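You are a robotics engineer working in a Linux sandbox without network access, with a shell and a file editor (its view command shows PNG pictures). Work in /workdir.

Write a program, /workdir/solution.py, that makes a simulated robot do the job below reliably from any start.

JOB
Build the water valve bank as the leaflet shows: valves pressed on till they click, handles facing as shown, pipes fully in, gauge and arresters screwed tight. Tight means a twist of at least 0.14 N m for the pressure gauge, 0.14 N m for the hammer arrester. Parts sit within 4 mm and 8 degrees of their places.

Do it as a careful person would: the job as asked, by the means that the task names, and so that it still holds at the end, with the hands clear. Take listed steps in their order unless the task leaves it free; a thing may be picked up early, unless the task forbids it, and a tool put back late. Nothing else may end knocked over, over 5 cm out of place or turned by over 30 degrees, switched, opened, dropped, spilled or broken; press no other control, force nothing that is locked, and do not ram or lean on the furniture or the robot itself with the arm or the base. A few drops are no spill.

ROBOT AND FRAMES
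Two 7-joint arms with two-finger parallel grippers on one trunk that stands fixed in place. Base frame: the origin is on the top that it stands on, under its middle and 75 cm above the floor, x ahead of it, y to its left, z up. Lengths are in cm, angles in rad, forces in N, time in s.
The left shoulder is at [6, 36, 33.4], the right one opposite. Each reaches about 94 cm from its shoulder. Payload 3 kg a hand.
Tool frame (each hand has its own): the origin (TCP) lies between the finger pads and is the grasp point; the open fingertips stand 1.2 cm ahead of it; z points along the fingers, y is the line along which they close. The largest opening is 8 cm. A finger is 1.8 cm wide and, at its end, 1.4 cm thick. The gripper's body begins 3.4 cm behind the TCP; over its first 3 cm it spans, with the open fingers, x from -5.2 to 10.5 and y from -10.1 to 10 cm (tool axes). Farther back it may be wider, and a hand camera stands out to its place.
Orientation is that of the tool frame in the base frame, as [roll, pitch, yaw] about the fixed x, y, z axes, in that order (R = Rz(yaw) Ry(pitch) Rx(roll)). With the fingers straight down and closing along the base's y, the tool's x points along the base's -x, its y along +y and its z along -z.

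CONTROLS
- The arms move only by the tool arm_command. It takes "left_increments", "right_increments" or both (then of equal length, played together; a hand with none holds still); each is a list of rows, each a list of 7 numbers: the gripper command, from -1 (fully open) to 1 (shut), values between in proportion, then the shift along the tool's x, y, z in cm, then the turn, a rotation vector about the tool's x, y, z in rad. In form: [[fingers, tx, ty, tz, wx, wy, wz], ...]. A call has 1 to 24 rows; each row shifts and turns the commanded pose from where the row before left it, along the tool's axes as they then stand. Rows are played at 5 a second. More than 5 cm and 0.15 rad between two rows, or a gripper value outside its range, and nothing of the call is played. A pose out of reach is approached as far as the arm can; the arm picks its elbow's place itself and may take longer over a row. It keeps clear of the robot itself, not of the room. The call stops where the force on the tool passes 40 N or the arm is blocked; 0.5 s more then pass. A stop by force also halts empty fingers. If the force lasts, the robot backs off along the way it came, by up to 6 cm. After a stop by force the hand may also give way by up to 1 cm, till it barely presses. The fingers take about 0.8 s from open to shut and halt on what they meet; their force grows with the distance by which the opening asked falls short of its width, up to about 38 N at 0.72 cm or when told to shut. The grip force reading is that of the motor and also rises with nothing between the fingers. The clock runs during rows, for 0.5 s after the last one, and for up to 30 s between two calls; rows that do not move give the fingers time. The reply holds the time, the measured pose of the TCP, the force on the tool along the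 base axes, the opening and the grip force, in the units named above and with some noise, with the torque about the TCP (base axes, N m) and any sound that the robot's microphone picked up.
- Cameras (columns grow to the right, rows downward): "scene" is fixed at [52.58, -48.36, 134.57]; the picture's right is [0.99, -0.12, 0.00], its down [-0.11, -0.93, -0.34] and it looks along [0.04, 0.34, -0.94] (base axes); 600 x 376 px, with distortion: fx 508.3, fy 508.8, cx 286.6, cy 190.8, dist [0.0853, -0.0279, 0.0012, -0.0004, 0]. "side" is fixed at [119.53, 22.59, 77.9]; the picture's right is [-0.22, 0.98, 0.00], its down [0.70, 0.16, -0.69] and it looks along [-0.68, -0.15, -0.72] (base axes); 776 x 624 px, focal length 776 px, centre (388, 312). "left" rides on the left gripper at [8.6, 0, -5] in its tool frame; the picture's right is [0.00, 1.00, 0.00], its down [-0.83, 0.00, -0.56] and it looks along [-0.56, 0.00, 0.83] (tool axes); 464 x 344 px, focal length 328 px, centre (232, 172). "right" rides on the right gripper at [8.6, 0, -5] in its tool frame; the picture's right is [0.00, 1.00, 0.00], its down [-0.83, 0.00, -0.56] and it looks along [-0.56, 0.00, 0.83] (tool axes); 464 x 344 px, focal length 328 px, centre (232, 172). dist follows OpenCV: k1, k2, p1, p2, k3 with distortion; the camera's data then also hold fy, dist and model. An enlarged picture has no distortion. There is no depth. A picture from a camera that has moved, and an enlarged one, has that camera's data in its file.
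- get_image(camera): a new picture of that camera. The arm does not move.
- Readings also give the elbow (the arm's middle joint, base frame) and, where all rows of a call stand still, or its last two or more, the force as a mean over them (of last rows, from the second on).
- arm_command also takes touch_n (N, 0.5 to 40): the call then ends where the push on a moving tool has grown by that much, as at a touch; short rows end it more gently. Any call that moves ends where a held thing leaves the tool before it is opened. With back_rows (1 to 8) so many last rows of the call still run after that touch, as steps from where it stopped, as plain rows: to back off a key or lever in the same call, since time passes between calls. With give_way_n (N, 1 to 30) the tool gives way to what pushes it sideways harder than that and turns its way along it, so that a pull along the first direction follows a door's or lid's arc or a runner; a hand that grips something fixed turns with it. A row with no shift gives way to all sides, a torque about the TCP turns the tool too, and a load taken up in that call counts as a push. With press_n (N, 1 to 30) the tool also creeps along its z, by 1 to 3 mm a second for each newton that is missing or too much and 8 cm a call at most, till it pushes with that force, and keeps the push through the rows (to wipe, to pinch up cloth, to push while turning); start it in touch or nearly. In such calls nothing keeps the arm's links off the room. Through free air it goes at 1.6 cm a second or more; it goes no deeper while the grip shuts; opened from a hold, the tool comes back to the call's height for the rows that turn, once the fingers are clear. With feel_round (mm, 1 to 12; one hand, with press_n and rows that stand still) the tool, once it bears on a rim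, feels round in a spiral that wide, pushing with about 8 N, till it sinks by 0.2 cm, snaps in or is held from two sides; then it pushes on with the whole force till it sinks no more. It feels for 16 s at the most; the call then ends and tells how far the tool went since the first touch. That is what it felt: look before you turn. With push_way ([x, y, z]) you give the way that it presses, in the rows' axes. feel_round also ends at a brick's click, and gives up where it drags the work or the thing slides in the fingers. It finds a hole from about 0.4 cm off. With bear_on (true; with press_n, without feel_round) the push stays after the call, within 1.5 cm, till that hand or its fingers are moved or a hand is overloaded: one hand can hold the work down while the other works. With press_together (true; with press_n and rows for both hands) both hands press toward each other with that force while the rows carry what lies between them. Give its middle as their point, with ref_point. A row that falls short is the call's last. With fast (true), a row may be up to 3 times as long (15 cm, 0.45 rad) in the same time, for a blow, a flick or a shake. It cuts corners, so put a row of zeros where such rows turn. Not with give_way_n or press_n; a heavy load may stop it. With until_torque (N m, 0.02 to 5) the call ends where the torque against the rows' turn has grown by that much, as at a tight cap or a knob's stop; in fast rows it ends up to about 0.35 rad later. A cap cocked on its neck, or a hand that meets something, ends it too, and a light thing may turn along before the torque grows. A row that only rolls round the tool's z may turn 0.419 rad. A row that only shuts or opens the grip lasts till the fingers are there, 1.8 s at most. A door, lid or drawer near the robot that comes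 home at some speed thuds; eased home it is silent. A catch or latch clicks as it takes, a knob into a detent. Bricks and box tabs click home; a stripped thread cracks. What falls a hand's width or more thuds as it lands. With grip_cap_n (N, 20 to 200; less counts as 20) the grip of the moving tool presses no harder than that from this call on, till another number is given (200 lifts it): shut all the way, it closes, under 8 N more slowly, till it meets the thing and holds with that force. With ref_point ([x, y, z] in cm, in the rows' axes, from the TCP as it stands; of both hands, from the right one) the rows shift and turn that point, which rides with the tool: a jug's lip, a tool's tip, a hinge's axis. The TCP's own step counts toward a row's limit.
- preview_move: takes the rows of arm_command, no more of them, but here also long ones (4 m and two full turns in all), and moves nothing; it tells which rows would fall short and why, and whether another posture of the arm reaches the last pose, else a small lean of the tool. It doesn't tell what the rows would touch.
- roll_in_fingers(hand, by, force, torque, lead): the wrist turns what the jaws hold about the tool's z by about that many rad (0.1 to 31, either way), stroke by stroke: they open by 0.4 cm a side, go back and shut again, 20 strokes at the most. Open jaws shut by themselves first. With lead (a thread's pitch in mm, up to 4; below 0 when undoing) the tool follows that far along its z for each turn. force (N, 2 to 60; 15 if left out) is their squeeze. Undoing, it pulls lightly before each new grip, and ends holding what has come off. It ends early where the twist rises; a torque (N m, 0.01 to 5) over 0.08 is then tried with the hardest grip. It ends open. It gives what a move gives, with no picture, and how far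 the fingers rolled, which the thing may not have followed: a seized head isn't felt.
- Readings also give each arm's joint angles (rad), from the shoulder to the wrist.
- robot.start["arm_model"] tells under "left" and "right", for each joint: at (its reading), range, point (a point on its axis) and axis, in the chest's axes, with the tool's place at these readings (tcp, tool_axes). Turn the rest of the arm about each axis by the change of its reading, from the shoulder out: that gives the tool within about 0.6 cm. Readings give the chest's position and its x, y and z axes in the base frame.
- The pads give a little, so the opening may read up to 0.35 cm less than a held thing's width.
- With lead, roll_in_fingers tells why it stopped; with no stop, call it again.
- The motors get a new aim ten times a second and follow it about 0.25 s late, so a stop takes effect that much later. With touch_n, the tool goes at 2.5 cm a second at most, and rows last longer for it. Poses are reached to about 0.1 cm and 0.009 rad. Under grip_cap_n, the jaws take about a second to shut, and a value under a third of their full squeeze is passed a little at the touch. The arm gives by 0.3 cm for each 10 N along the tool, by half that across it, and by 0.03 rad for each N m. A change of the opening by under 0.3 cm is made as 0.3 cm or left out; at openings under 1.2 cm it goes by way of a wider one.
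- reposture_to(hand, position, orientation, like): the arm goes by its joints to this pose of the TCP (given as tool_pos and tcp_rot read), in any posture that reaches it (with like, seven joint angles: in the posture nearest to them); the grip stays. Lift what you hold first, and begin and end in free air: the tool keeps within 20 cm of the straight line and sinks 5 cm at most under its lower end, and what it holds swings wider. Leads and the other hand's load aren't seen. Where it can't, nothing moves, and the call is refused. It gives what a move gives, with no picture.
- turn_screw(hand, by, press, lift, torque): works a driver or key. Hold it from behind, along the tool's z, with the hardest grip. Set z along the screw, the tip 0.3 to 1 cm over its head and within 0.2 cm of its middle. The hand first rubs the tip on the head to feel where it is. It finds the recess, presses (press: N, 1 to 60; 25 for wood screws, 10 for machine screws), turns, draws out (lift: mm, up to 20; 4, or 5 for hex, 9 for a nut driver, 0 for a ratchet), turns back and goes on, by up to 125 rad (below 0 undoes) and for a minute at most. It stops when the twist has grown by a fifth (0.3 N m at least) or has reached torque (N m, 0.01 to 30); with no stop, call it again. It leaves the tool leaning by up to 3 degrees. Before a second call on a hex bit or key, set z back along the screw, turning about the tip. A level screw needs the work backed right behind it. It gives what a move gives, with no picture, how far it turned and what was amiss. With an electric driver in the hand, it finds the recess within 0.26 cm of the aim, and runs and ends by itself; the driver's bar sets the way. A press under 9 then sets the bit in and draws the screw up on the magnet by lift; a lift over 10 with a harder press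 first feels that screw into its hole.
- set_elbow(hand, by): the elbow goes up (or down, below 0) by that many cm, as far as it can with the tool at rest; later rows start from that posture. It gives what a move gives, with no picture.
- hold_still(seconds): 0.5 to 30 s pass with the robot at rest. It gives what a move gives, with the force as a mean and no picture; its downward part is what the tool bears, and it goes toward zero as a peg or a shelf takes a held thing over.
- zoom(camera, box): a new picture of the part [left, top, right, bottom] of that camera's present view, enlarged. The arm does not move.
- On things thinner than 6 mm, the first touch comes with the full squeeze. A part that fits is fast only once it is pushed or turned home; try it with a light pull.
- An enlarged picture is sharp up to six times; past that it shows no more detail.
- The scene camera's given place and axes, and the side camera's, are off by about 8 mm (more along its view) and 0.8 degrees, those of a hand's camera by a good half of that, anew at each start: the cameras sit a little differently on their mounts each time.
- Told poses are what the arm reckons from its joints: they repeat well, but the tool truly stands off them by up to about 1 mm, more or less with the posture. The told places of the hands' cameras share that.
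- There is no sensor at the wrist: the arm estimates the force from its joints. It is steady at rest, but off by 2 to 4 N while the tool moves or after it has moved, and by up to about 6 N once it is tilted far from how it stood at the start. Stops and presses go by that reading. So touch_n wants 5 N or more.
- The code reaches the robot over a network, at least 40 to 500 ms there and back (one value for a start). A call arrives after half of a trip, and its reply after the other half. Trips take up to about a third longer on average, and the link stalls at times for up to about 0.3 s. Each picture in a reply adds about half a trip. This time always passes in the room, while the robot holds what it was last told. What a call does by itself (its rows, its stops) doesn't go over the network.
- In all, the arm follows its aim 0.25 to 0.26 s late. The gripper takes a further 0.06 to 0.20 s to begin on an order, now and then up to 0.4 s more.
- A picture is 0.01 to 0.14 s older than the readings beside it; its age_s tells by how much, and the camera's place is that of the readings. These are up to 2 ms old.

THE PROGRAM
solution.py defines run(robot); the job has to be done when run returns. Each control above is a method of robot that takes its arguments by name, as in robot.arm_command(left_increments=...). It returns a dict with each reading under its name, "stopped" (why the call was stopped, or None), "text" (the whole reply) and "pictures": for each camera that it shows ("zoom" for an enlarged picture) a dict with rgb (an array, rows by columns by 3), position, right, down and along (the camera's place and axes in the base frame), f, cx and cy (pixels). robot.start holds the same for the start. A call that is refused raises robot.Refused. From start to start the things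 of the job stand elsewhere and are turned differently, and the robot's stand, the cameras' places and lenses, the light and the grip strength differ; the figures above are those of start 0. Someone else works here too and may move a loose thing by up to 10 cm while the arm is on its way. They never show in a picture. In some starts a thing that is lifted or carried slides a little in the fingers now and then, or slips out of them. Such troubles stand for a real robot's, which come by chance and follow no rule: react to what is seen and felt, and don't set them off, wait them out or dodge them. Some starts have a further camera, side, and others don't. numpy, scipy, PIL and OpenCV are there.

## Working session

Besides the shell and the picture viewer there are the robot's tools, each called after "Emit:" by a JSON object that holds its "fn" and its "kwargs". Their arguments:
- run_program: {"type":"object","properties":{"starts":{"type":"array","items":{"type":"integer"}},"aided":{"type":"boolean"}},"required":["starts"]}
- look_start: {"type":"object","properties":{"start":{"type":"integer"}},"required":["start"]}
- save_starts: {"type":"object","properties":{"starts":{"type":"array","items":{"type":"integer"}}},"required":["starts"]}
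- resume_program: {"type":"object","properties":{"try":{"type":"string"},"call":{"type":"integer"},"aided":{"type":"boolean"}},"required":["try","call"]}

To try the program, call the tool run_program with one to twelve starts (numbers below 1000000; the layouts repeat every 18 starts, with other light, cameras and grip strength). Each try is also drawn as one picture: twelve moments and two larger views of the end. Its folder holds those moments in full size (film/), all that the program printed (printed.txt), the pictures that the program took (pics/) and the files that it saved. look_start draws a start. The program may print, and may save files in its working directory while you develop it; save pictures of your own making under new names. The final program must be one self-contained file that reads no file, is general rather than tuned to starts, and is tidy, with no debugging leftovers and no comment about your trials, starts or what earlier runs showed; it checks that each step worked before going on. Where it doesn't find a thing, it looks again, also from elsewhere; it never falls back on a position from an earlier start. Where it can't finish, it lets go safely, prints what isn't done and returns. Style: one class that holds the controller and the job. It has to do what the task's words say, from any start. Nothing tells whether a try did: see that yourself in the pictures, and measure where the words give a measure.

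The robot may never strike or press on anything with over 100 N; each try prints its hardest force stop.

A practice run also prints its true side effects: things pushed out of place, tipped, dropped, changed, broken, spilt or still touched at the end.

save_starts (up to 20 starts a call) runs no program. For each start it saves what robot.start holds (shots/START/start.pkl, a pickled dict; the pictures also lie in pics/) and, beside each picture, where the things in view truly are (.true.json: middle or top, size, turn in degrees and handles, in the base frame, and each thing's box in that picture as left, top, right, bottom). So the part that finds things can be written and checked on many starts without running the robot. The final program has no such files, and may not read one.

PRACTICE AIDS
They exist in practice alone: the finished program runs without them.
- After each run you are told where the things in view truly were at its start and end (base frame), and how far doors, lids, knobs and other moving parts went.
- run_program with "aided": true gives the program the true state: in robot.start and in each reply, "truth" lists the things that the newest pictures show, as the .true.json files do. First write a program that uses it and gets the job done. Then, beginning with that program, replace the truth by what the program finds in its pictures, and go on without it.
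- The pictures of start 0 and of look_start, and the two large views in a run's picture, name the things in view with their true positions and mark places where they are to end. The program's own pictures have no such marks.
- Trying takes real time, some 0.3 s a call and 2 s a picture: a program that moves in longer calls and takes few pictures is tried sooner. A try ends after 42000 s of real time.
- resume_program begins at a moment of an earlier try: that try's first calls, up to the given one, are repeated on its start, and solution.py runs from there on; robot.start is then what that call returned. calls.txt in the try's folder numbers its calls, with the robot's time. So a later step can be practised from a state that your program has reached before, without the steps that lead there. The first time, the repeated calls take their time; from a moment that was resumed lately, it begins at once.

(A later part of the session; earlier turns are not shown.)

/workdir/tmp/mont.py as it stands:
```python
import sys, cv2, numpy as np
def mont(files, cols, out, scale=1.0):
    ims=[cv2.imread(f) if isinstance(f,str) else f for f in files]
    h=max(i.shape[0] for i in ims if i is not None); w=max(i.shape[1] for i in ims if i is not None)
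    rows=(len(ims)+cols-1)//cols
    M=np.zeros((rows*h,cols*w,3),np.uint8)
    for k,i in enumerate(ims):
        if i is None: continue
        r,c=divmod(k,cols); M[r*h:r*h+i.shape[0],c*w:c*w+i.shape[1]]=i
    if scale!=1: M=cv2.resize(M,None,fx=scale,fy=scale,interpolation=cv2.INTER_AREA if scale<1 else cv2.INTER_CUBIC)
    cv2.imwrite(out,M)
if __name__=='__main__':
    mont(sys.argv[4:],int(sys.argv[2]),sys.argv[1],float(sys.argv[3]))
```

```bash
cd /workdir; cat > tmp/showlog.py <<'E'
import sys,pickle,cv2
sys.path.insert(0,'/workdir/tmp')
from mont import mont
L=pickle.load(open(sys.argv[1],'rb'))
idx=eval(sys.argv[2]) if len(sys.argv)>2 else range(len(L))
ims=[]
for i in idx:
    im=cv2.resize(L[i]['pic']['rgb'][:,:,::-1].copy(),(464,344)); cv2.putText(im,str(i),(5,20),0,.7,(0,255,0),2); ims.append(im)
mont(ims,int(sys.argv[3]) if len(sys.argv)>3 else 4,'/workdir/tmp/m.png'); print(len(L))
E
python3 tmp/showlog.py runs/005_start4/log.pkl "[0,3,4,5,9,10,11,13,15,17,23,24,26,28,29,30,31,32]" 4
```

```text
33
```

View /workdir/tmp/m.png

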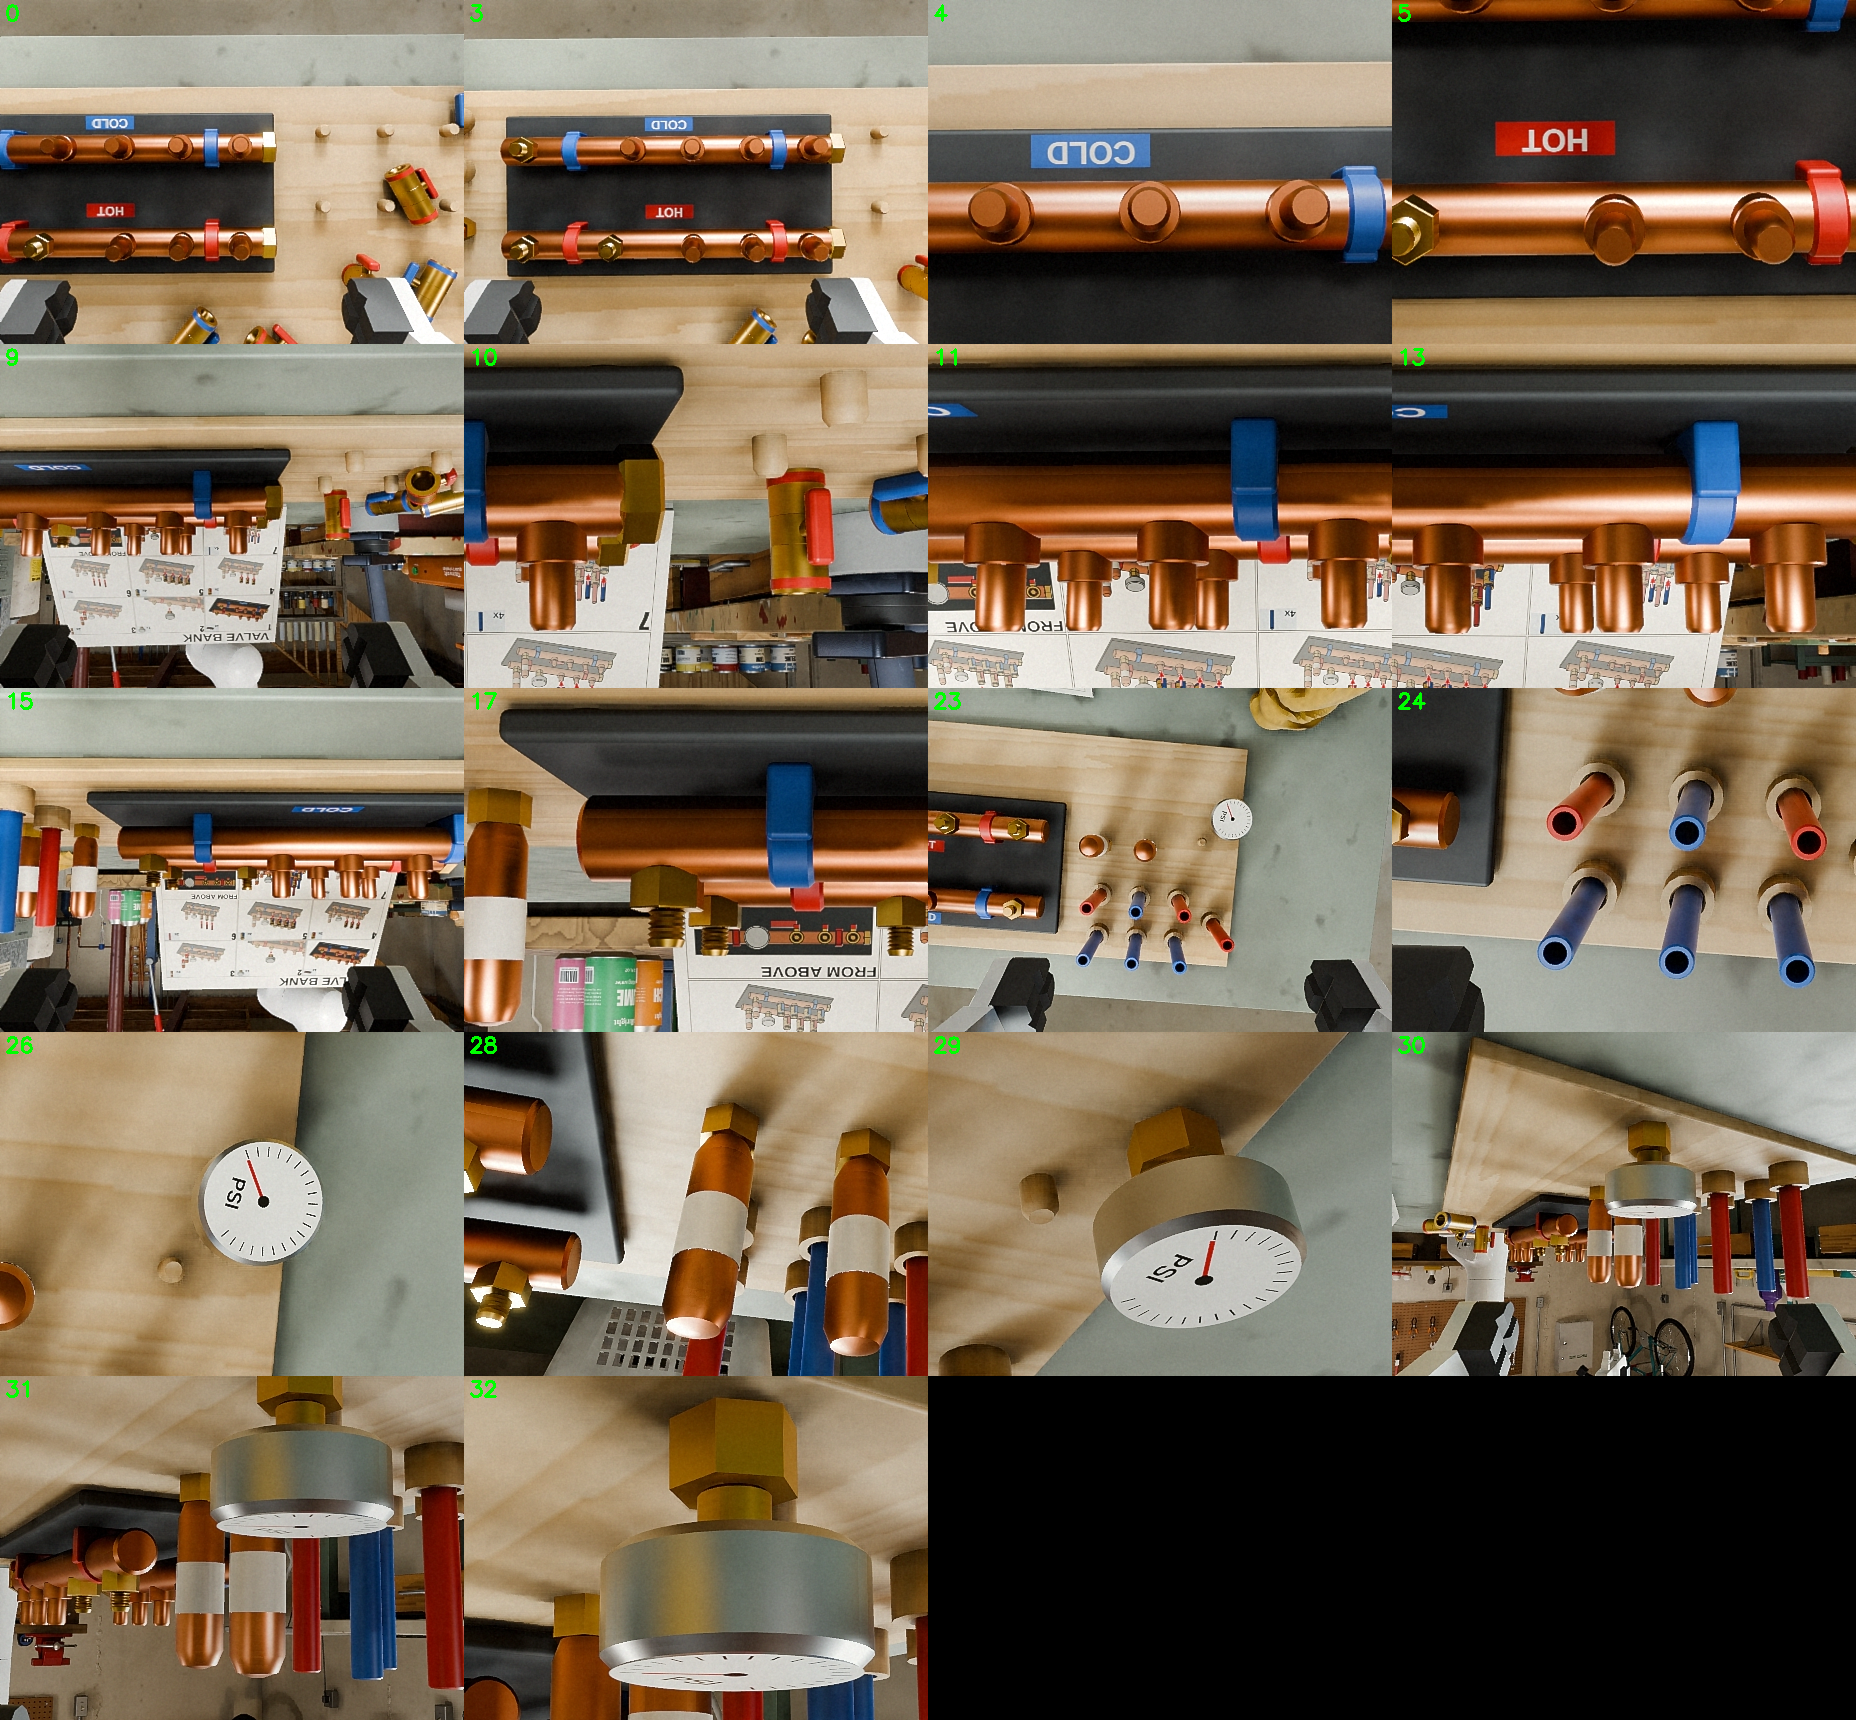

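```bash
cd /workdir; mkdir -p src; cat > src/10_geometry.py <<'E'
# ---------------------------------------------------------------- geometry (cm, rad)

X, Y, Z = np.eye(3)


def unit(v):
    v = np.asarray(v, float)
    return v / max(np.linalg.norm(v), 1e-12)


def rot(vector):
    return cv2.Rodrigues(np.array(vector, float))[0]


def rotvec(matrix):
    return Rotation.from_matrix(matrix[:3, :3]).as_rotvec()


def frame(place=(0, 0, 0), axes=None):
    pose = np.eye(4)
    pose[:3, 3] = place
    if axes is not None:
        pose[:3, :3] = axes
    return pose


def turned(vector):
    return frame(axes=rot(vector))


def shifted(pose, shift):
    return frame(shift) @ pose


def inverse(pose):
    return frame(-pose[:3, 3] @ pose[:3, :3], pose[:3, :3].T)


def apply(pose, points):
    return np.asarray(points, float) @ pose[:3, :3].T + pose[:3, 3]


def nudged(pose, step):
    """The pose after a small shift and turn along its own axes."""
    return pose @ frame(step[:3], rot(step[3:]))


def axes_from(z, x):
    z = unit(z)
    x = unit(x - z * (z @ x))
    return np.column_stack([x, np.cross(z, x), z])


def heading(angle):
    return np.array([math.cos(angle), math.sin(angle), 0.0])


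def angle_between(a, b):
    return math.acos(float(np.clip(unit(a) @ unit(b), -1, 1)))


def wrapped(angle):
    return (angle + math.pi) % (2 * math.pi) - math.pi


def gap(a, b):
    """Distance and angle between two poses."""
    return np.linalg.norm(a[:3, 3] - b[:3, 3]), np.linalg.norm(rotvec(a[:3, :3].T @ b[:3, :3]))


def between(a, b, share):
    turn = rotvec(a[:3, :3].T @ b[:3, :3])
    return frame(a[:3, 3] + share * (b[:3, 3] - a[:3, 3]), a[:3, :3] @ rot(share * turn))


# ---------------------------------------------------------------- shapes, made of convex solids

NOTHING, BLUE, RED, DARK, WHITE, BRASS, COPPER, WOOD, PLAIN = range(9)
Solid = namedtuple("Solid", "tone corners normals offsets middle radius")


def solid(tone, points):
    hull = ConvexHull(points)
    planes = np.unique(hull.equations.round(5), axis=0)
    corners = np.asarray(points, float)[hull.vertices]
    middle = (corners.min(0) + corners.max(0)) / 2
    return Solid(tone, corners, planes[:, :3], -planes[:, 3], middle,
                 np.linalg.norm(corners - middle, axis=1).max())


def block(tone, xs, ys, zs, bevel=0.0):
    low, high = np.array([xs, ys, zs], float).T
    signs = np.array(list(itertools.product((-1, 1), repeat=3)))
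    insets = bevel * np.array([[0, 1, 1], [1, 0, 1], [1, 1, 0], [.3, .3, 1], [.3, 1, .3], [1, .3, .3]])
    return solid(tone, np.vstack([(low + high) / 2 + signs * ((high - low) / 2 - i) for i in insets]))


def lathe(tone, profile, at=(0, 0, 0), axis=Z, sides=24, phase=0.0):
    """A convex solid of revolution; the profile lists (height, radius)."""
    angles = phase + np.arange(sides) * 2 * math.pi / sides
    grow = 1.0 if sides == 6 else 2 / (1 + math.cos(math.pi / sides))
    points = np.vstack([np.column_stack([r * grow * np.cos(angles), r * grow * np.sin(angles),
                                         np.full(sides, h)]) for h, r in profile])
    return solid(tone, apply(frame(at, axes_from(axis, Y if abs(axis[0]) > 0.9 else X)), points))


def rod(tone, low, high, radius, **where):
    return lathe(tone, [(low, radius), (high, radius)], **where)
E
cat > src/30_vision.py <<'E'
# ---------------------------------------------------------------- pictures

class View:
    """A picture with its camera. The mount is a shared, calibrated correction of the told place."""

    def __init__(self, picture, mount, screens=(), station=None):
        self.rgb = np.asarray(picture["rgb"], np.float32)
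        self.size = np.array(self.rgb.shape[1::-1])
        self.f = float(picture["f"])
        self.centre = np.array([picture["cx"], picture["cy"]], float) - 0.5
        self.told = frame(picture["position"], axes_from(picture["along"], np.array(picture["right"], float)))
        self.mount = mount
        self.screens = list(screens)
        self.station = station or Body([], np.eye(4))

    @property
    def pose(self):
        return self.told @ self.mount.pose @ self.station.pose

    def project(self, points):
        local = apply(inverse(self.pose), points)
        return self.centre + self.f * local[..., :2] / np.maximum(local[..., 2:], 0.1)

    def rays(self, pixels):
        flat = (np.asarray(pixels, float) - self.centre) / self.f
        return np.concatenate([flat, np.ones_like(flat[..., :1])], -1) @ self.pose[:3, :3].T

    def on_level(self, pixels, height):
        eye, rays = self.pose[:3, 3], self.rays(pixels)
        return eye + rays * (height - eye[2]) / np.minimum(rays[..., 2:], -1e-3)

    def holds(self, pixels, border=0):
        return ((pixels >= border) & (pixels <= self.size - 1 - border)).all(-1)

    def colours(self, pixels):
        where = np.asarray(pixels, np.float32)
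        return cv2.remap(self.rgb, where[..., 0], where[..., 1], cv2.INTER_LINEAR,
                         borderMode=cv2.BORDER_REPLICATE)

    def scale_at(self, point):
        """Pixels per cm."""
        return self.f / max(apply(inverse(self.pose), point)[2], 1.0)


def ramp(value, low, high):
    return np.clip((value - low) / (high - low), 0, 1)


def likeness(rgb, tone):
    """How much each colour looks like the tone, from 0 to 1."""
    r, g, b = rgb[..., 0], rgb[..., 1], rgb[..., 2]
    top = np.maximum(np.maximum(r, g), b)
    vivid = (top - np.minimum(np.minimum(r, g), b)) / (top + 12)
    hue = (g - b) / (np.abs(r - b) + 4)
    warm = ramp(r - b, 8, 25)
    if tone == BLUE:
        return ramp((b - r) / (b + r + 30), 0.13, 0.26) * ramp((b - g) / (b + 20), 0.05, 0.16)
    if tone == RED:
        return ramp((r - g) / (r + g + 20), 0.17, 0.29) * ramp(hue, 0.29, 0.19)
    if tone == DARK:
        return ramp(top, 125, 85) * ramp(np.abs(r - b), 34, 20)
    if tone == WHITE:
        return ramp(top, 120, 165) * ramp(vivid, 0.24, 0.14)
    if tone == BRASS:
        return warm * ramp(vivid, 0.52, 0.68) * ramp(hue, 0.42, 0.54)
    if tone == COPPER:
        return warm * ramp(vivid, 0.42, 0.58) * ramp(hue, 0.18, 0.27) * ramp(hue, 0.58, 0.48)
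    if tone == WOOD:
        return warm * ramp(vivid, 0.70, 0.56) * ramp(hue, 0.38, 0.5) * ramp(top, 60, 100)
    return np.zeros_like(r)


def cast(view, bodies, pixels):
    """Depth, body number and tone that each pixel would show."""
    pixels = np.asarray(pixels, float).reshape(-1, 2)
    eye, rays = view.pose[:3, 3], view.rays(pixels)
    lengths = np.linalg.norm(rays, axis=1)
    depth = np.full(len(rays), np.inf)
    owner, tone = np.full(len(rays), -1), np.zeros(len(rays), int)
    for number, body in enumerate(bodies):
        start, ways = apply(inverse(body.pose), eye), rays @ body.pose[:3, :3]
        for piece in body.shape:
            toward = piece.middle - start
            reach = math.sqrt(max(toward @ toward - piece.radius ** 2, 0))
            near = np.flatnonzero(ways @ toward >= reach * lengths) if reach else np.arange(len(rays))
            if not len(near):
                continue
            slope = (ways[near] @ piece.normals.T).astype(np.float32)
            slope[slope == 0] = 1e-9
            steps = (piece.offsets - piece.normals @ start).astype(np.float32) / slope
            enter = np.where(slope < 0, steps, -np.inf).max(1)
            hit = (enter < np.where(slope > 0, steps, np.inf).min(1)) & (enter > 0) & (enter < depth[near])
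            near = near[hit]
            depth[near], owner[near], tone[near] = enter[hit], number, piece.tone
    return depth, owner, tone


def pixel_grid(view, body, count):
    """About that many pixels, spread over the body's part of the picture."""
    corners = view.project(apply(body.pose, np.vstack([piece.corners for piece in body.shape])))
    low, high = np.maximum(corners.min(0) - 4, 1), np.minimum(corners.max(0) + 4, view.size - 2)
    if (high - low).min() < 6:
        return None
    stride = max(math.sqrt((high - low).prod() / count), 1.0)
    return np.stack(np.meshgrid(*(np.arange(a, b, stride) for a, b in zip(low, high))), -1)


Edges = namedtuple("Edges", "points normals inner outer")


def expected_edges(view, body, others, count):
    """Points on the visible borders between the body's tones, and along its outline."""
    grid = pixel_grid(view, body, count)
    if grid is None:
        return None
    bodies = [body, *others, *view.screens]

    def labels(pixels):
        depth, owner, tone = cast(view, bodies, pixels)
        return (owner * 16 + tone).reshape(pixels.shape[:-1]), depth.reshape(pixels.shape[:-1])

    label = labels(grid)[0]
    own = (label >= 0) & (label < 16)
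    pairs = [(np.s_[:, :-1], np.s_[:, 1:]), (np.s_[:-1], np.s_[1:])]
    cuts = [(label[p] != label[q]) & (own[p] | own[q]) for p, q in pairs]
    a, b, first = (np.concatenate([source[pair[end]][cut] for pair, cut in zip(pairs, cuts)])
                   for source, end in ((grid, 0), (grid, 1), (label, 0)))
    if len(a) < 8:
        return None
    for _ in range(5):
        half = (a + b) / 2
        same = (labels(half)[0] == first)[:, None]
        a, b = np.where(same, half, a), np.where(same, b, half)
    (label_a, label_b), (depth_a, depth_b) = labels(np.stack([a, b]))
    swap = depth_b < depth_a
    inner, outer = np.where(swap, label_b, label_a), np.where(swap, label_a, label_b)
    spot = (a + b) / 2
    angles = np.arange(12) * math.pi / 6
    circle = np.column_stack([np.cos(angles), np.sin(angles)])
    around = labels(spot[:, None] + 1.3 * circle)[0]
    inside = around == inner[:, None]
    normals = -(inside @ circle)
    keep = ((inner >= 0) & (inner < 16) & (np.abs(inside.sum(1) - 6) <= 1)
            & (inside | (around == outer[:, None])).all(1) & (np.linalg.norm(normals, axis=1) > 3))
    points = view.pose[:3, 3] + view.rays(spot[keep]) * np.minimum(depth_a, depth_b)[keep, None]
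    return Edges(apply(inverse(body.pose), points), normals[keep] / np.linalg.norm(normals[keep], axis=1)[:, None],
                 inner[keep] % 16, np.where(outer[keep] < 0, NOTHING, outer[keep] % 16))


TRUST = {BLUE: 1.0, RED: 1.0, WHITE: 0.8, DARK: 0.5, BRASS: 0.4, COPPER: 0.4}


def measured_edges(view, body, edges, span):
    """Where each expected edge is found along its normal, in pixels, and how clear it is."""
    spots = view.project(apply(body.pose, edges.points))
    side = 3
    offsets = np.arange(-span - side - 1, span + side + 2)
    colours = view.colours(spots[:, None] + offsets[:, None] * edges.normals[:, None])
    leaning, trust = np.zeros(colours.shape[:2]), np.zeros(len(spots))
    for tone, worth in TRUST.items():
        for tones, sign in ((edges.inner, 1), (edges.outer, -1)):
            rows = (tones == tone) & (edges.inner != edges.outer)
            if rows.any():
                leaning[rows] += sign * worth * likeness(colours[rows], tone)
                trust[rows] += worth
    total = np.cumsum(leaning, 1)
    drop = (2 * total[:, side:-side] - total[:, :-2 * side] - total[:, 2 * side:]) / side
    places = offsets[side:-side] + 0.5
    best = np.argmax(drop * np.exp(-0.35 * (places / span) ** 2), 1)
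    rows = np.arange(len(spots))
    clear = drop[rows, best] / np.maximum(trust, 0.1)
    window = colours[rows[:, None], best[:, None] + 1 + np.arange(2 * side)]
    contrast = window[:, 0] - window[:, -1]
    share = np.einsum("nkc,nc->nk", window - window[:, -1:], contrast) / ((contrast ** 2).sum(1)[:, None] + 1)
    found = places[best] + np.clip(np.clip(share, 0, 1).sum(1) - side, -1.5, 1.5)
    usable = view.holds(spots + found[:, None] * edges.normals, side) & (trust > 0)
    return found, np.minimum(trust, 1) * ramp(clear, 0.25, 0.6) * usable, usable


def slopes(view, body, edges):
    """Pixel motion along the edge normals for a nudge of the body and for a nudge of the camera."""
    relative = inverse(view.pose) @ body.pose
    local = apply(relative, edges.points)
    along = np.column_stack([edges.normals, -(edges.normals * local[:, :2]).sum(1) / local[:, 2]])
    along *= view.f / local[:, 2:]
    in_body = along @ relative[:3, :3]
    return np.hstack([in_body, np.cross(edges.points, in_body)]), -np.hstack([along, np.cross(local, along)])


def fit(body, views, others=(), spans=(0.8, 0.4, 0.2, 0.12), free=None, count=4000):
    """Moves the body, and whatever else is free, till its edges lie on those in the pictures.

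    `free` maps bodies and camera mounts to (pose expected, information matrix about it).
    Returns the share of the expected edges that were found in place.
    """
    free = free or {body: (body.pose.copy(), leeway(2.0, 0.5))}
    slot = {item: np.s_[6 * k:6 * k + 6] for k, item in enumerate(free)}
    matched = 0.0
    for span in spans:
        sightings = [(view, expected_edges(view, body, others, count)) for view in views]
        sightings = [(view, edges) for view, edges in sightings if edges and len(edges.points) > 5]
        for _ in range(2):
            rows, misses, weights, limits, tested = [], [], [], [], []
            for view, edges in sightings:
                scale = view.scale_at(apply(body.pose, edges.points.mean(0)))
                reach = int(np.clip(span * scale, 2, 40))
                found, weight, usable = measured_edges(view, body, edges, reach)
                row = np.zeros((len(found), 6 * len(free)))
                by_body, by_camera = slopes(view, body, edges)
                for item, slope in ((body, by_body), (view.mount, by_camera), (view.station, by_camera)):
                    if item in slot:
                        row[:, slot[item]] = slope
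                noise = 0.4 + 0.012 * scale + 0.12 * reach
                rows.append(row / noise)
                misses.append(found / noise)
                weights.append(weight * min(1.0, 60 / max(weight.sum(), 1)))
                limits.append(np.full(len(found), (1.0 + 0.05 * scale) / noise))
                tested.append(np.where(usable, weight > 0.15, np.nan))
            if not rows:
                return 0.0
            rows, misses, weights, limits, tested = map(np.concatenate, (rows, misses, weights, limits, tested))
            prior, pull = np.zeros((6 * len(free),) * 2), np.zeros(6 * len(free))
            for item, (pose, information) in free.items():
                back = inverse(item.pose) @ pose
                prior[slot[item], slot[item]] = information
                pull[slot[item]] = information @ np.concatenate([back[:3, 3], rotvec(back)])
            step, robust = np.zeros(6 * len(free)), weights
            for _ in range(5):
                step = np.linalg.solve(prior + (rows.T * robust) @ rows, pull + (rows.T * robust) @ misses)
                robust = weights / (1 + ((misses - rows @ step) / 1.5) ** 2)
            for item in free:
                item.pose = nudged(item.pose, step[slot[item]])
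            hits = tested * (np.abs(misses - rows @ step) < limits)
            matched = float(np.nansum(hits) / max(np.isfinite(hits).sum(), 1))
    return matched


def leeway(shift, turn):
    """Information matrix for a pose that may be off by so much along and about each axis."""
    return np.diag(1 / np.concatenate([np.broadcast_to(shift, 3), np.broadcast_to(turn, 3)]) ** 2)
E
cat > src/00_head.py <<'E'
import itertools
import math
from collections import namedtuple

import cv2
import numpy as np
from scipy.spatial import ConvexHull
from scipy.spatial.transform import Rotation

E
cat > dev/vis.py <<'E'
import sys,pickle
sys.path.insert(0,'/workdir/tmp')
from mont import mont
for f in ['00_head','10_geometry','30_vision']: exec(open(f'/workdir/src/{f}.py').read())
class Body:
    def __init__(s,shape,pose): s.shape=shape; s.pose=pose
def overlay(view,bodies,k=2,others=()):
    im=cv2.resize(view.rgb.astype(np.uint8)[:,:,::-1].copy(),None,fx=k,fy=k,interpolation=cv2.INTER_CUBIC)
    for b in bodies:
        e=expected_edges(view,b,[o for o in list(bodies)+list(others) if o is not b],25000 if len(b.shape)>20 else 5000)
        if e is None: continue
        for p in view.project(apply(b.pose,e.points)):
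            cv2.circle(im,(int(((p[0]+.5)*k-.5)*16),int(((p[1]+.5)*k-.5)*16)),10,(0,255,0),-1,cv2.LINE_AA,4)
    return im
E
cat > tmp/t1.py <<'E'
exec(open('/workdir/dev/vis.py').read())
L=pickle.load(open('runs/005_start4/log.pkl','rb'))
m=Body([],np.eye(4))
Bf=turned([0,0,math.pi/4])
def bp(i,px,z): return apply(inverse(Bf),View(L[i]['pic'],m).on_level(np.array(px,float),z)).round(2)
def bv(i,px,v):
    V=View(L[i]['pic'],m); e=apply(inverse(Bf),V.pose[:3,3]); r=V.rays(np.array(px,float))@Bf[:3,:3]
    return (e+r*(v-e[1])/r[...,1:2]).round(2)
print('plate',bp(3,[[43,116],[368,116],[43,274],[368,274]],1.7))
print('cold lbl',bp(4,[[103,135],[222,167]],1.7),'hot',bp(5,[[103,122],[223,155]],1.7))
print('stubs',bp(3,[[168,148],[229,148],[290,148],[351,148],[229,249],[290,249],[351,249],[52,148],[52,249],[143,249]],7.6))
print('clamps',bp(3,[[100,140],[116,168],[306,132],[322,168]],5))
print('bar',bp(3,[[37,149],[367,149],[381,149],[200,136],[200,164],[200,229],[200,259]],3.8))
v=bp(3,[229,148],7.6)[1]
print('side',bv(11,[[245,287],[245,220],[245,180],[222,260],[268,260],[210,200],[280,200],[100,118],[100,195],[328,197]],v))
print('side2',bv(17,[[203,258],[203,220],[203,180],[185,240],[221,240],[167,200],[237,200],[113,150]],v))
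print('pegs',bp(0,[[322,130],[388,130],[450,130],[322,207],[450,207]],2.7),bp(0,[[300,88],[300,38]],.9))
E
python3 tmp/t1.py
```

```text
plate [[ 58.55 -41.27   1.7 ]
 [ 23.41 -41.08   1.7 ]
 [ 58.59 -24.15   1.7 ]
 [ 23.5  -24.09   1.7 ]]
cold lbl [[ 43.61 -41.03   1.7 ]
 [ 38.47 -39.62   1.7 ]] hot [[ 43.59 -31.59   1.7 ]
 [ 38.41 -30.15   1.7 ]]
stubs [[ 43.8  -37.29   7.6 ]
 [ 38.3  -37.26   7.6 ]
 [ 32.82 -37.23   7.6 ]
 [ 27.35 -37.21   7.6 ]
 [ 38.34 -28.18   7.6 ]
 [ 32.86 -28.17   7.6 ]
 [ 27.4  -28.15   7.6 ]
 [ 54.29 -37.34   7.6 ]
 [ 54.31 -28.22   7.6 ]
 [ 46.09 -28.2    7.6 ]]
clamps [[ 51.   -38.3    5.  ]
 [ 49.44 -35.54   5.  ]
 [ 30.81 -38.98   5.  ]
 [ 29.26 -35.46   5.  ]]
bar [[ 57.94 -37.54   3.8 ]
 [ 24.39 -37.38   3.8 ]
 [ 22.97 -37.37   3.8 ]
 [ 41.3  -38.78   3.8 ]
 [ 41.31 -35.93   3.8 ]
 [ 41.34 -29.33   3.8 ]
 [ 41.35 -26.29   3.8 ]]
side [[ 32.89 -37.26   8.64]
 [ 32.93 -37.26   6.47]
 [ 32.95 -37.26   5.15]
 [ 33.65 -37.26   7.76]
 [ 32.16 -37.26   7.77]
 [ 34.08 -37.26   5.81]
 [ 31.79 -37.26   5.82]
 [ 37.79 -37.26   3.05]
 [ 37.69 -37.26   5.62]
 [ 30.23 -37.26   5.73]]
side2 [[ 54.1  -37.26   7.64]
 [ 54.14 -37.26   6.41]
 [ 54.19 -37.26   5.11]
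 [ 54.7  -37.26   7.06]
 [ 53.54 -37.26   7.05]
 [ 55.33 -37.26   5.76]
 [ 53.06 -37.26   5.75]
 [ 57.15 -37.26   4.13]]
pegs [[ 18.72 -39.27   2.7 ]
 [ 11.84 -39.25   2.7 ]
 [  5.39 -39.23   2.7 ]
 [ 18.74 -31.22   2.7 ]
 [  5.4  -31.2    2.7 ]] [[ 20.65 -44.12   0.9 ]
 [ 20.64 -49.62   0.9 ]]
```

```bash
cd /workdir; cat > dev/dimfit.py <<'E'
exec(open('/workdir/dev/vis.py').read())
def dimfit(make,P,keys,bodies,views,free,spans,others=(),count=9000,sig=.5,generic=False):
    """bodies share the shape make(P); refine P[keys] and the free poses"""
    slot={it:np.s_[6*k:6*k+6] for k,it in enumerate(free)}; n=6*len(free); P0=dict(P)
    for span in spans:
        sh=make(P); alt={k:make({**P,k:P[k]+.03}) for k in keys}
        rows=[];ms=[];ws=[]
        for b in bodies: b.shape=sh
        for b in bodies:
          oth=[o for o in list(bodies)+list(others) if o is not b]
          for v in views:
            e=expected_edges(v,b,oth,count)
            if e is None or len(e.points)<6: continue
            sc=v.scale_at(apply(b.pose,e.points.mean(0))); reach=int(np.clip(span*sc,2,40))
            f,w,us=measured_edges(v,b,e,reach)
            sp=v.project(apply(b.pose,e.points))
            if generic:
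                off=np.arange(-reach-2,reach+2.01,.5); c=v.colours(sp[:,None]+off[:,None]*e.normals[:,None])
                g=np.linalg.norm(c[:,4:]-c[:,:-4],axis=2); o=off[2:-2]; k=np.argmax(g*np.exp(-.7*(o/reach)**2),1); r=np.arange(len(k))
                gg=g*(np.abs(o[None]-o[k][:,None])<=1)
                f2=(gg*o).sum(1)/(gg.sum(1)+1e-6); w2=.4*ramp(g[r,k],15,50)*v.holds(sp,5)
                f=np.where(w>.3,f,f2); w=np.where(w>.3,w,w2)
            row=np.zeros((len(f),n+len(keys))); a,c=slopes(v,b,e)
            for it,s in((b,a),(v.mount,c),(v.station,c)):
                if it in slot: row[:,slot[it]]=s
            def where(shape):
                bb=Body(shape,b.pose); lo=np.full(len(f),-.6); hi=np.full(len(f),.6+.06*sc); lo-=.06*sc
                def ins(t):
                    d,o,tn=cast(v,[bb],sp+t[:,None]*e.normals); return (o==0)&(tn==e.inner)
                ok=ins(lo)&~ins(hi)
                for _ in range(9):
                    m=(lo+hi)/2; i=ins(m); lo=np.where(i,m,lo); hi=np.where(i,hi,m)
                return (lo+hi)/2,ok
            t0,ok=where(sh)
            for j,k in enumerate(keys):
                t,o2=where(alt[k]); row[:,n+j]=(t-t0)/.03*o2
            w=w*ok
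            noise=.4+.012*sc+.1*reach
            rows.append(row/noise); ms.append(f/noise); ws.append(w*min(1,100/max(w.sum(),1)))
        rows,ms,ws=map(np.concatenate,(rows,ms,ws))
        N=n+len(keys); prior=np.zeros((N,N)); pull=np.zeros(N)
        for it,(pose,inf) in free.items():
            back=inverse(it.pose)@pose; prior[slot[it],slot[it]]=inf; pull[slot[it]]=inf@np.concatenate([back[:3,3],rotvec(back)])
        for j,k in enumerate(keys): prior[n+j,n+j]=1/sig**2; pull[n+j]=(P0[k]-P[k])/sig**2
        rb=ws
        for _ in range(6):
            H=prior+(rows.T*rb)@rows; st=np.linalg.solve(H,pull+(rows.T*rb)@ms); rb=ws/(1+((ms-rows@st)/1.5)**2)
        for it in free: it.pose=nudged(it.pose,st[slot[it]])
        for j,k in enumerate(keys): P[k]+=st[n+j]
        print(span,'med res',np.median(np.abs(ms-rows@st)[ws>.02]).round(2),flush=True)
    sd=np.sqrt(np.diag(np.linalg.inv(H)))[n:]
    print(' '.join(f'{k}={P[k]:.3f}({s:.2f})' for k,s in zip(keys,sd)))
    for b in bodies: b.shape=make(P)
def load(path,idx,mounts,stations,sd=(.04,.0008)):
    L=pickle.load(open(path,'rb')); out=[]
    for i in idx:
        e=L[i]; key=(path,tuple(np.round(e['pic']['position'],0)))
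        if key not in stations: stations[key]=Body([],np.eye(4))
        out.append(View(e['pic'],mounts[e['cam']],station=stations[key]))
    return out
E
cat > tmp/t2.py <<'E'
exec(open('/workdir/dev/dimfit.py').read())
P=dict(L=17.5,W=8.5,T=1.7,sep=4.4,bz=4.2,br=1.4,b0=-16.5,b1=16.5,nut0=-17.8,s0=-13.2,ds=5.3,top=8.6,sh=6.4,cr=1.15,sr=.75,g=5.0,a=13.0,st=7.6,str=.58,c0=-10.8,c1=9.1,cw=.7,cv=1.8,ct=4.9,cR=1.6,lw=2.57,lh=.71,lc=-7.6,lhot=1.85,lu=0.)
def make(P):
    globals().update({'_'+k:v for k,v in P.items()})
    s=[block(DARK,(-_L,_L),(-_W,_W),(.9,_T),.2)]
    for y,tone,n,ly in((-_sep,BLUE,4,_lc),(_sep,RED,3,_lhot)):
        s.append(rod(COPPER,_b0,_b1,_br,at=(0,y,_bz),axis=X))
        s.append(rod(BRASS,_nut0,_b0,1.75,at=(0,y,_bz),axis=X,sides=6,phase=0))
        s.append(block(tone,(_lu-_lw,_lu+_lw),(ly-_lh,ly+_lh),(_T-.1,_T+.02)))
        for c in(_c0,_c1):
            s.append(block(tone,(c-_cw,c+_cw),(y-_cv,y+_cv),(_T-.3,_ct),.15))
            s.append(rod(tone,c-_cw+.05,c+_cw-.05,_cR,at=(0,y,_bz),axis=X))
        for k in range(n):
            at=(_s0+k*_ds,y,0)
            s.append(rod(COPPER,_bz,_sh,_cr,at=at)); s.append(lathe(COPPER,[(_sh,_sr),(_top-.35,_sr),(_top,_sr-.15)],at=at))
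        for u in [_a]+([_g] if tone==RED else []):
            s.append(rod(BRASS,_bz+.9,_sh,1.25,at=(u,y,0),sides=6,phase=math.pi/6)); s.append(rod(BRASS,_sh,_st,_str,at=(u,y,0)))
    return s
if __name__=='__main__':
    mounts={'right':Body([],np.eye(4)),'left':Body([],np.eye(4))}; stations={}
    views=load('runs/005_start4/log.pkl',[0,1,2,3,4,5,7,8,10,11,13,14,16,17],mounts,stations)+load('runs/003_start4/log.pkl',range(2,10),mounts,stations)
    M=Body(make(P),turned([0,0,math.pi/4])@frame([41,-32.7,0]))
    free={M:(M.pose.copy(),leeway([2,2,.001],[1e-4,1e-4,.1])),mounts['right']:(np.eye(4),leeway(.6,.01))}
    print(fit(M,views,free=free,spans=(.8,.5),count=9000))
    for s in stations.values(): free[s]=(np.eye(4),leeway(.04,.001))
    dimfit(make,P,list(P),[M],views,free,(.5,.3,.2,.12,.1),generic=True)
    print(inverse(turned([0,0,math.pi/4]))@M.pose, mounts['right'].pose[:3,3],rotvec(mounts['right'].pose))
    for s in stations.values(): print(s.pose[:3,3].round(2),rotvec(s.pose).round(4))
    pickle.dump((P,M.pose,mounts['right'].pose),open('tmp/man.pkl','wb'))
    mont([overlay(views[i],[M]) for i in (3,4,8,13,15,21)],2,'tmp/m.png')
E
time python3 tmp/t2.py
```

```text
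0.3699860529986053
0.5 med res 0.61
0.3 med res 0.71
0.2 med res 0.8
0.12 med res 0.77
0.1 med res 0.7
L=17.244(0.01) W=8.499(0.01) T=2.044(0.01) sep=4.608(0.00) bz=4.486(0.01) br=1.368(0.00) b0=-16.913(0.02) b1=17.396(0.03) nut0=-18.138(0.04) s0=-13.517(0.01) ds=5.526(0.00) top=8.604(0.01) sh=6.283(0.02) cr=1.195(0.01) sr=0.759(0.00) g=5.280(0.01) a=13.334(0.01) st=7.565(0.02) str=0.536(0.01) c0=-10.751(0.01) c1=9.304(0.01) cw=0.684(0.00) cv=1.892(0.01) ct=4.621(0.02) cR=1.424(0.01) lw=2.528(0.01) lh=0.722(0.00) lc=-7.534(0.01) lhot=1.726(0.01) lu=0.047(0.01)
[[ 9.99999973e-01 -2.33113265e-04  1.04041613e-05  4.00004410e+01]
 [ 2.33113195e-04  9.99999973e-01  6.68186618e-06 -3.24987683e+01]
 [-1.04057187e-05 -6.67944065e-06  1.00000000e+00  2.77758917e-04]
 [ 0.00000000e+00  0.00000000e+00  0.00000000e+00  1.00000000e+00]] [0.58438552 0.07453179 0.28346588] [-0.0006853   0.00983078  0.00410548]
[0.02 0.08 0.08] [-0.001   0.0005 -0.0007]
[-0.    0.08  0.06] [-0.0009  0.0001 -0.0003]
[-0.03  0.06  0.05] [-0.0005 -0.0009  0.0005]
[ 0.05 -0.13 -0.13] [ 0.0009  0.001  -0.0013]
[ 0.   -0.07  0.02] [ 0.0021 -0.0003 -0.0006]
[-0.03 -0.09 -0.1 ] [ 0.0007 -0.0008  0.0019]
[-0.03  0.    0.07] [ 0.0002 -0.      0.0004]
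[ 0.   -0.01 -0.02] [-0.0001 -0.     -0.0005]
[ 0.04  0.04 -0.01] [-0.0005  0.0007  0.0003]
[-0.01  0.03 -0.02] [-0.0009 -0.0001  0.0003]
real	0m50.770s
user	1m6.808s
sys	0m0.208s
```

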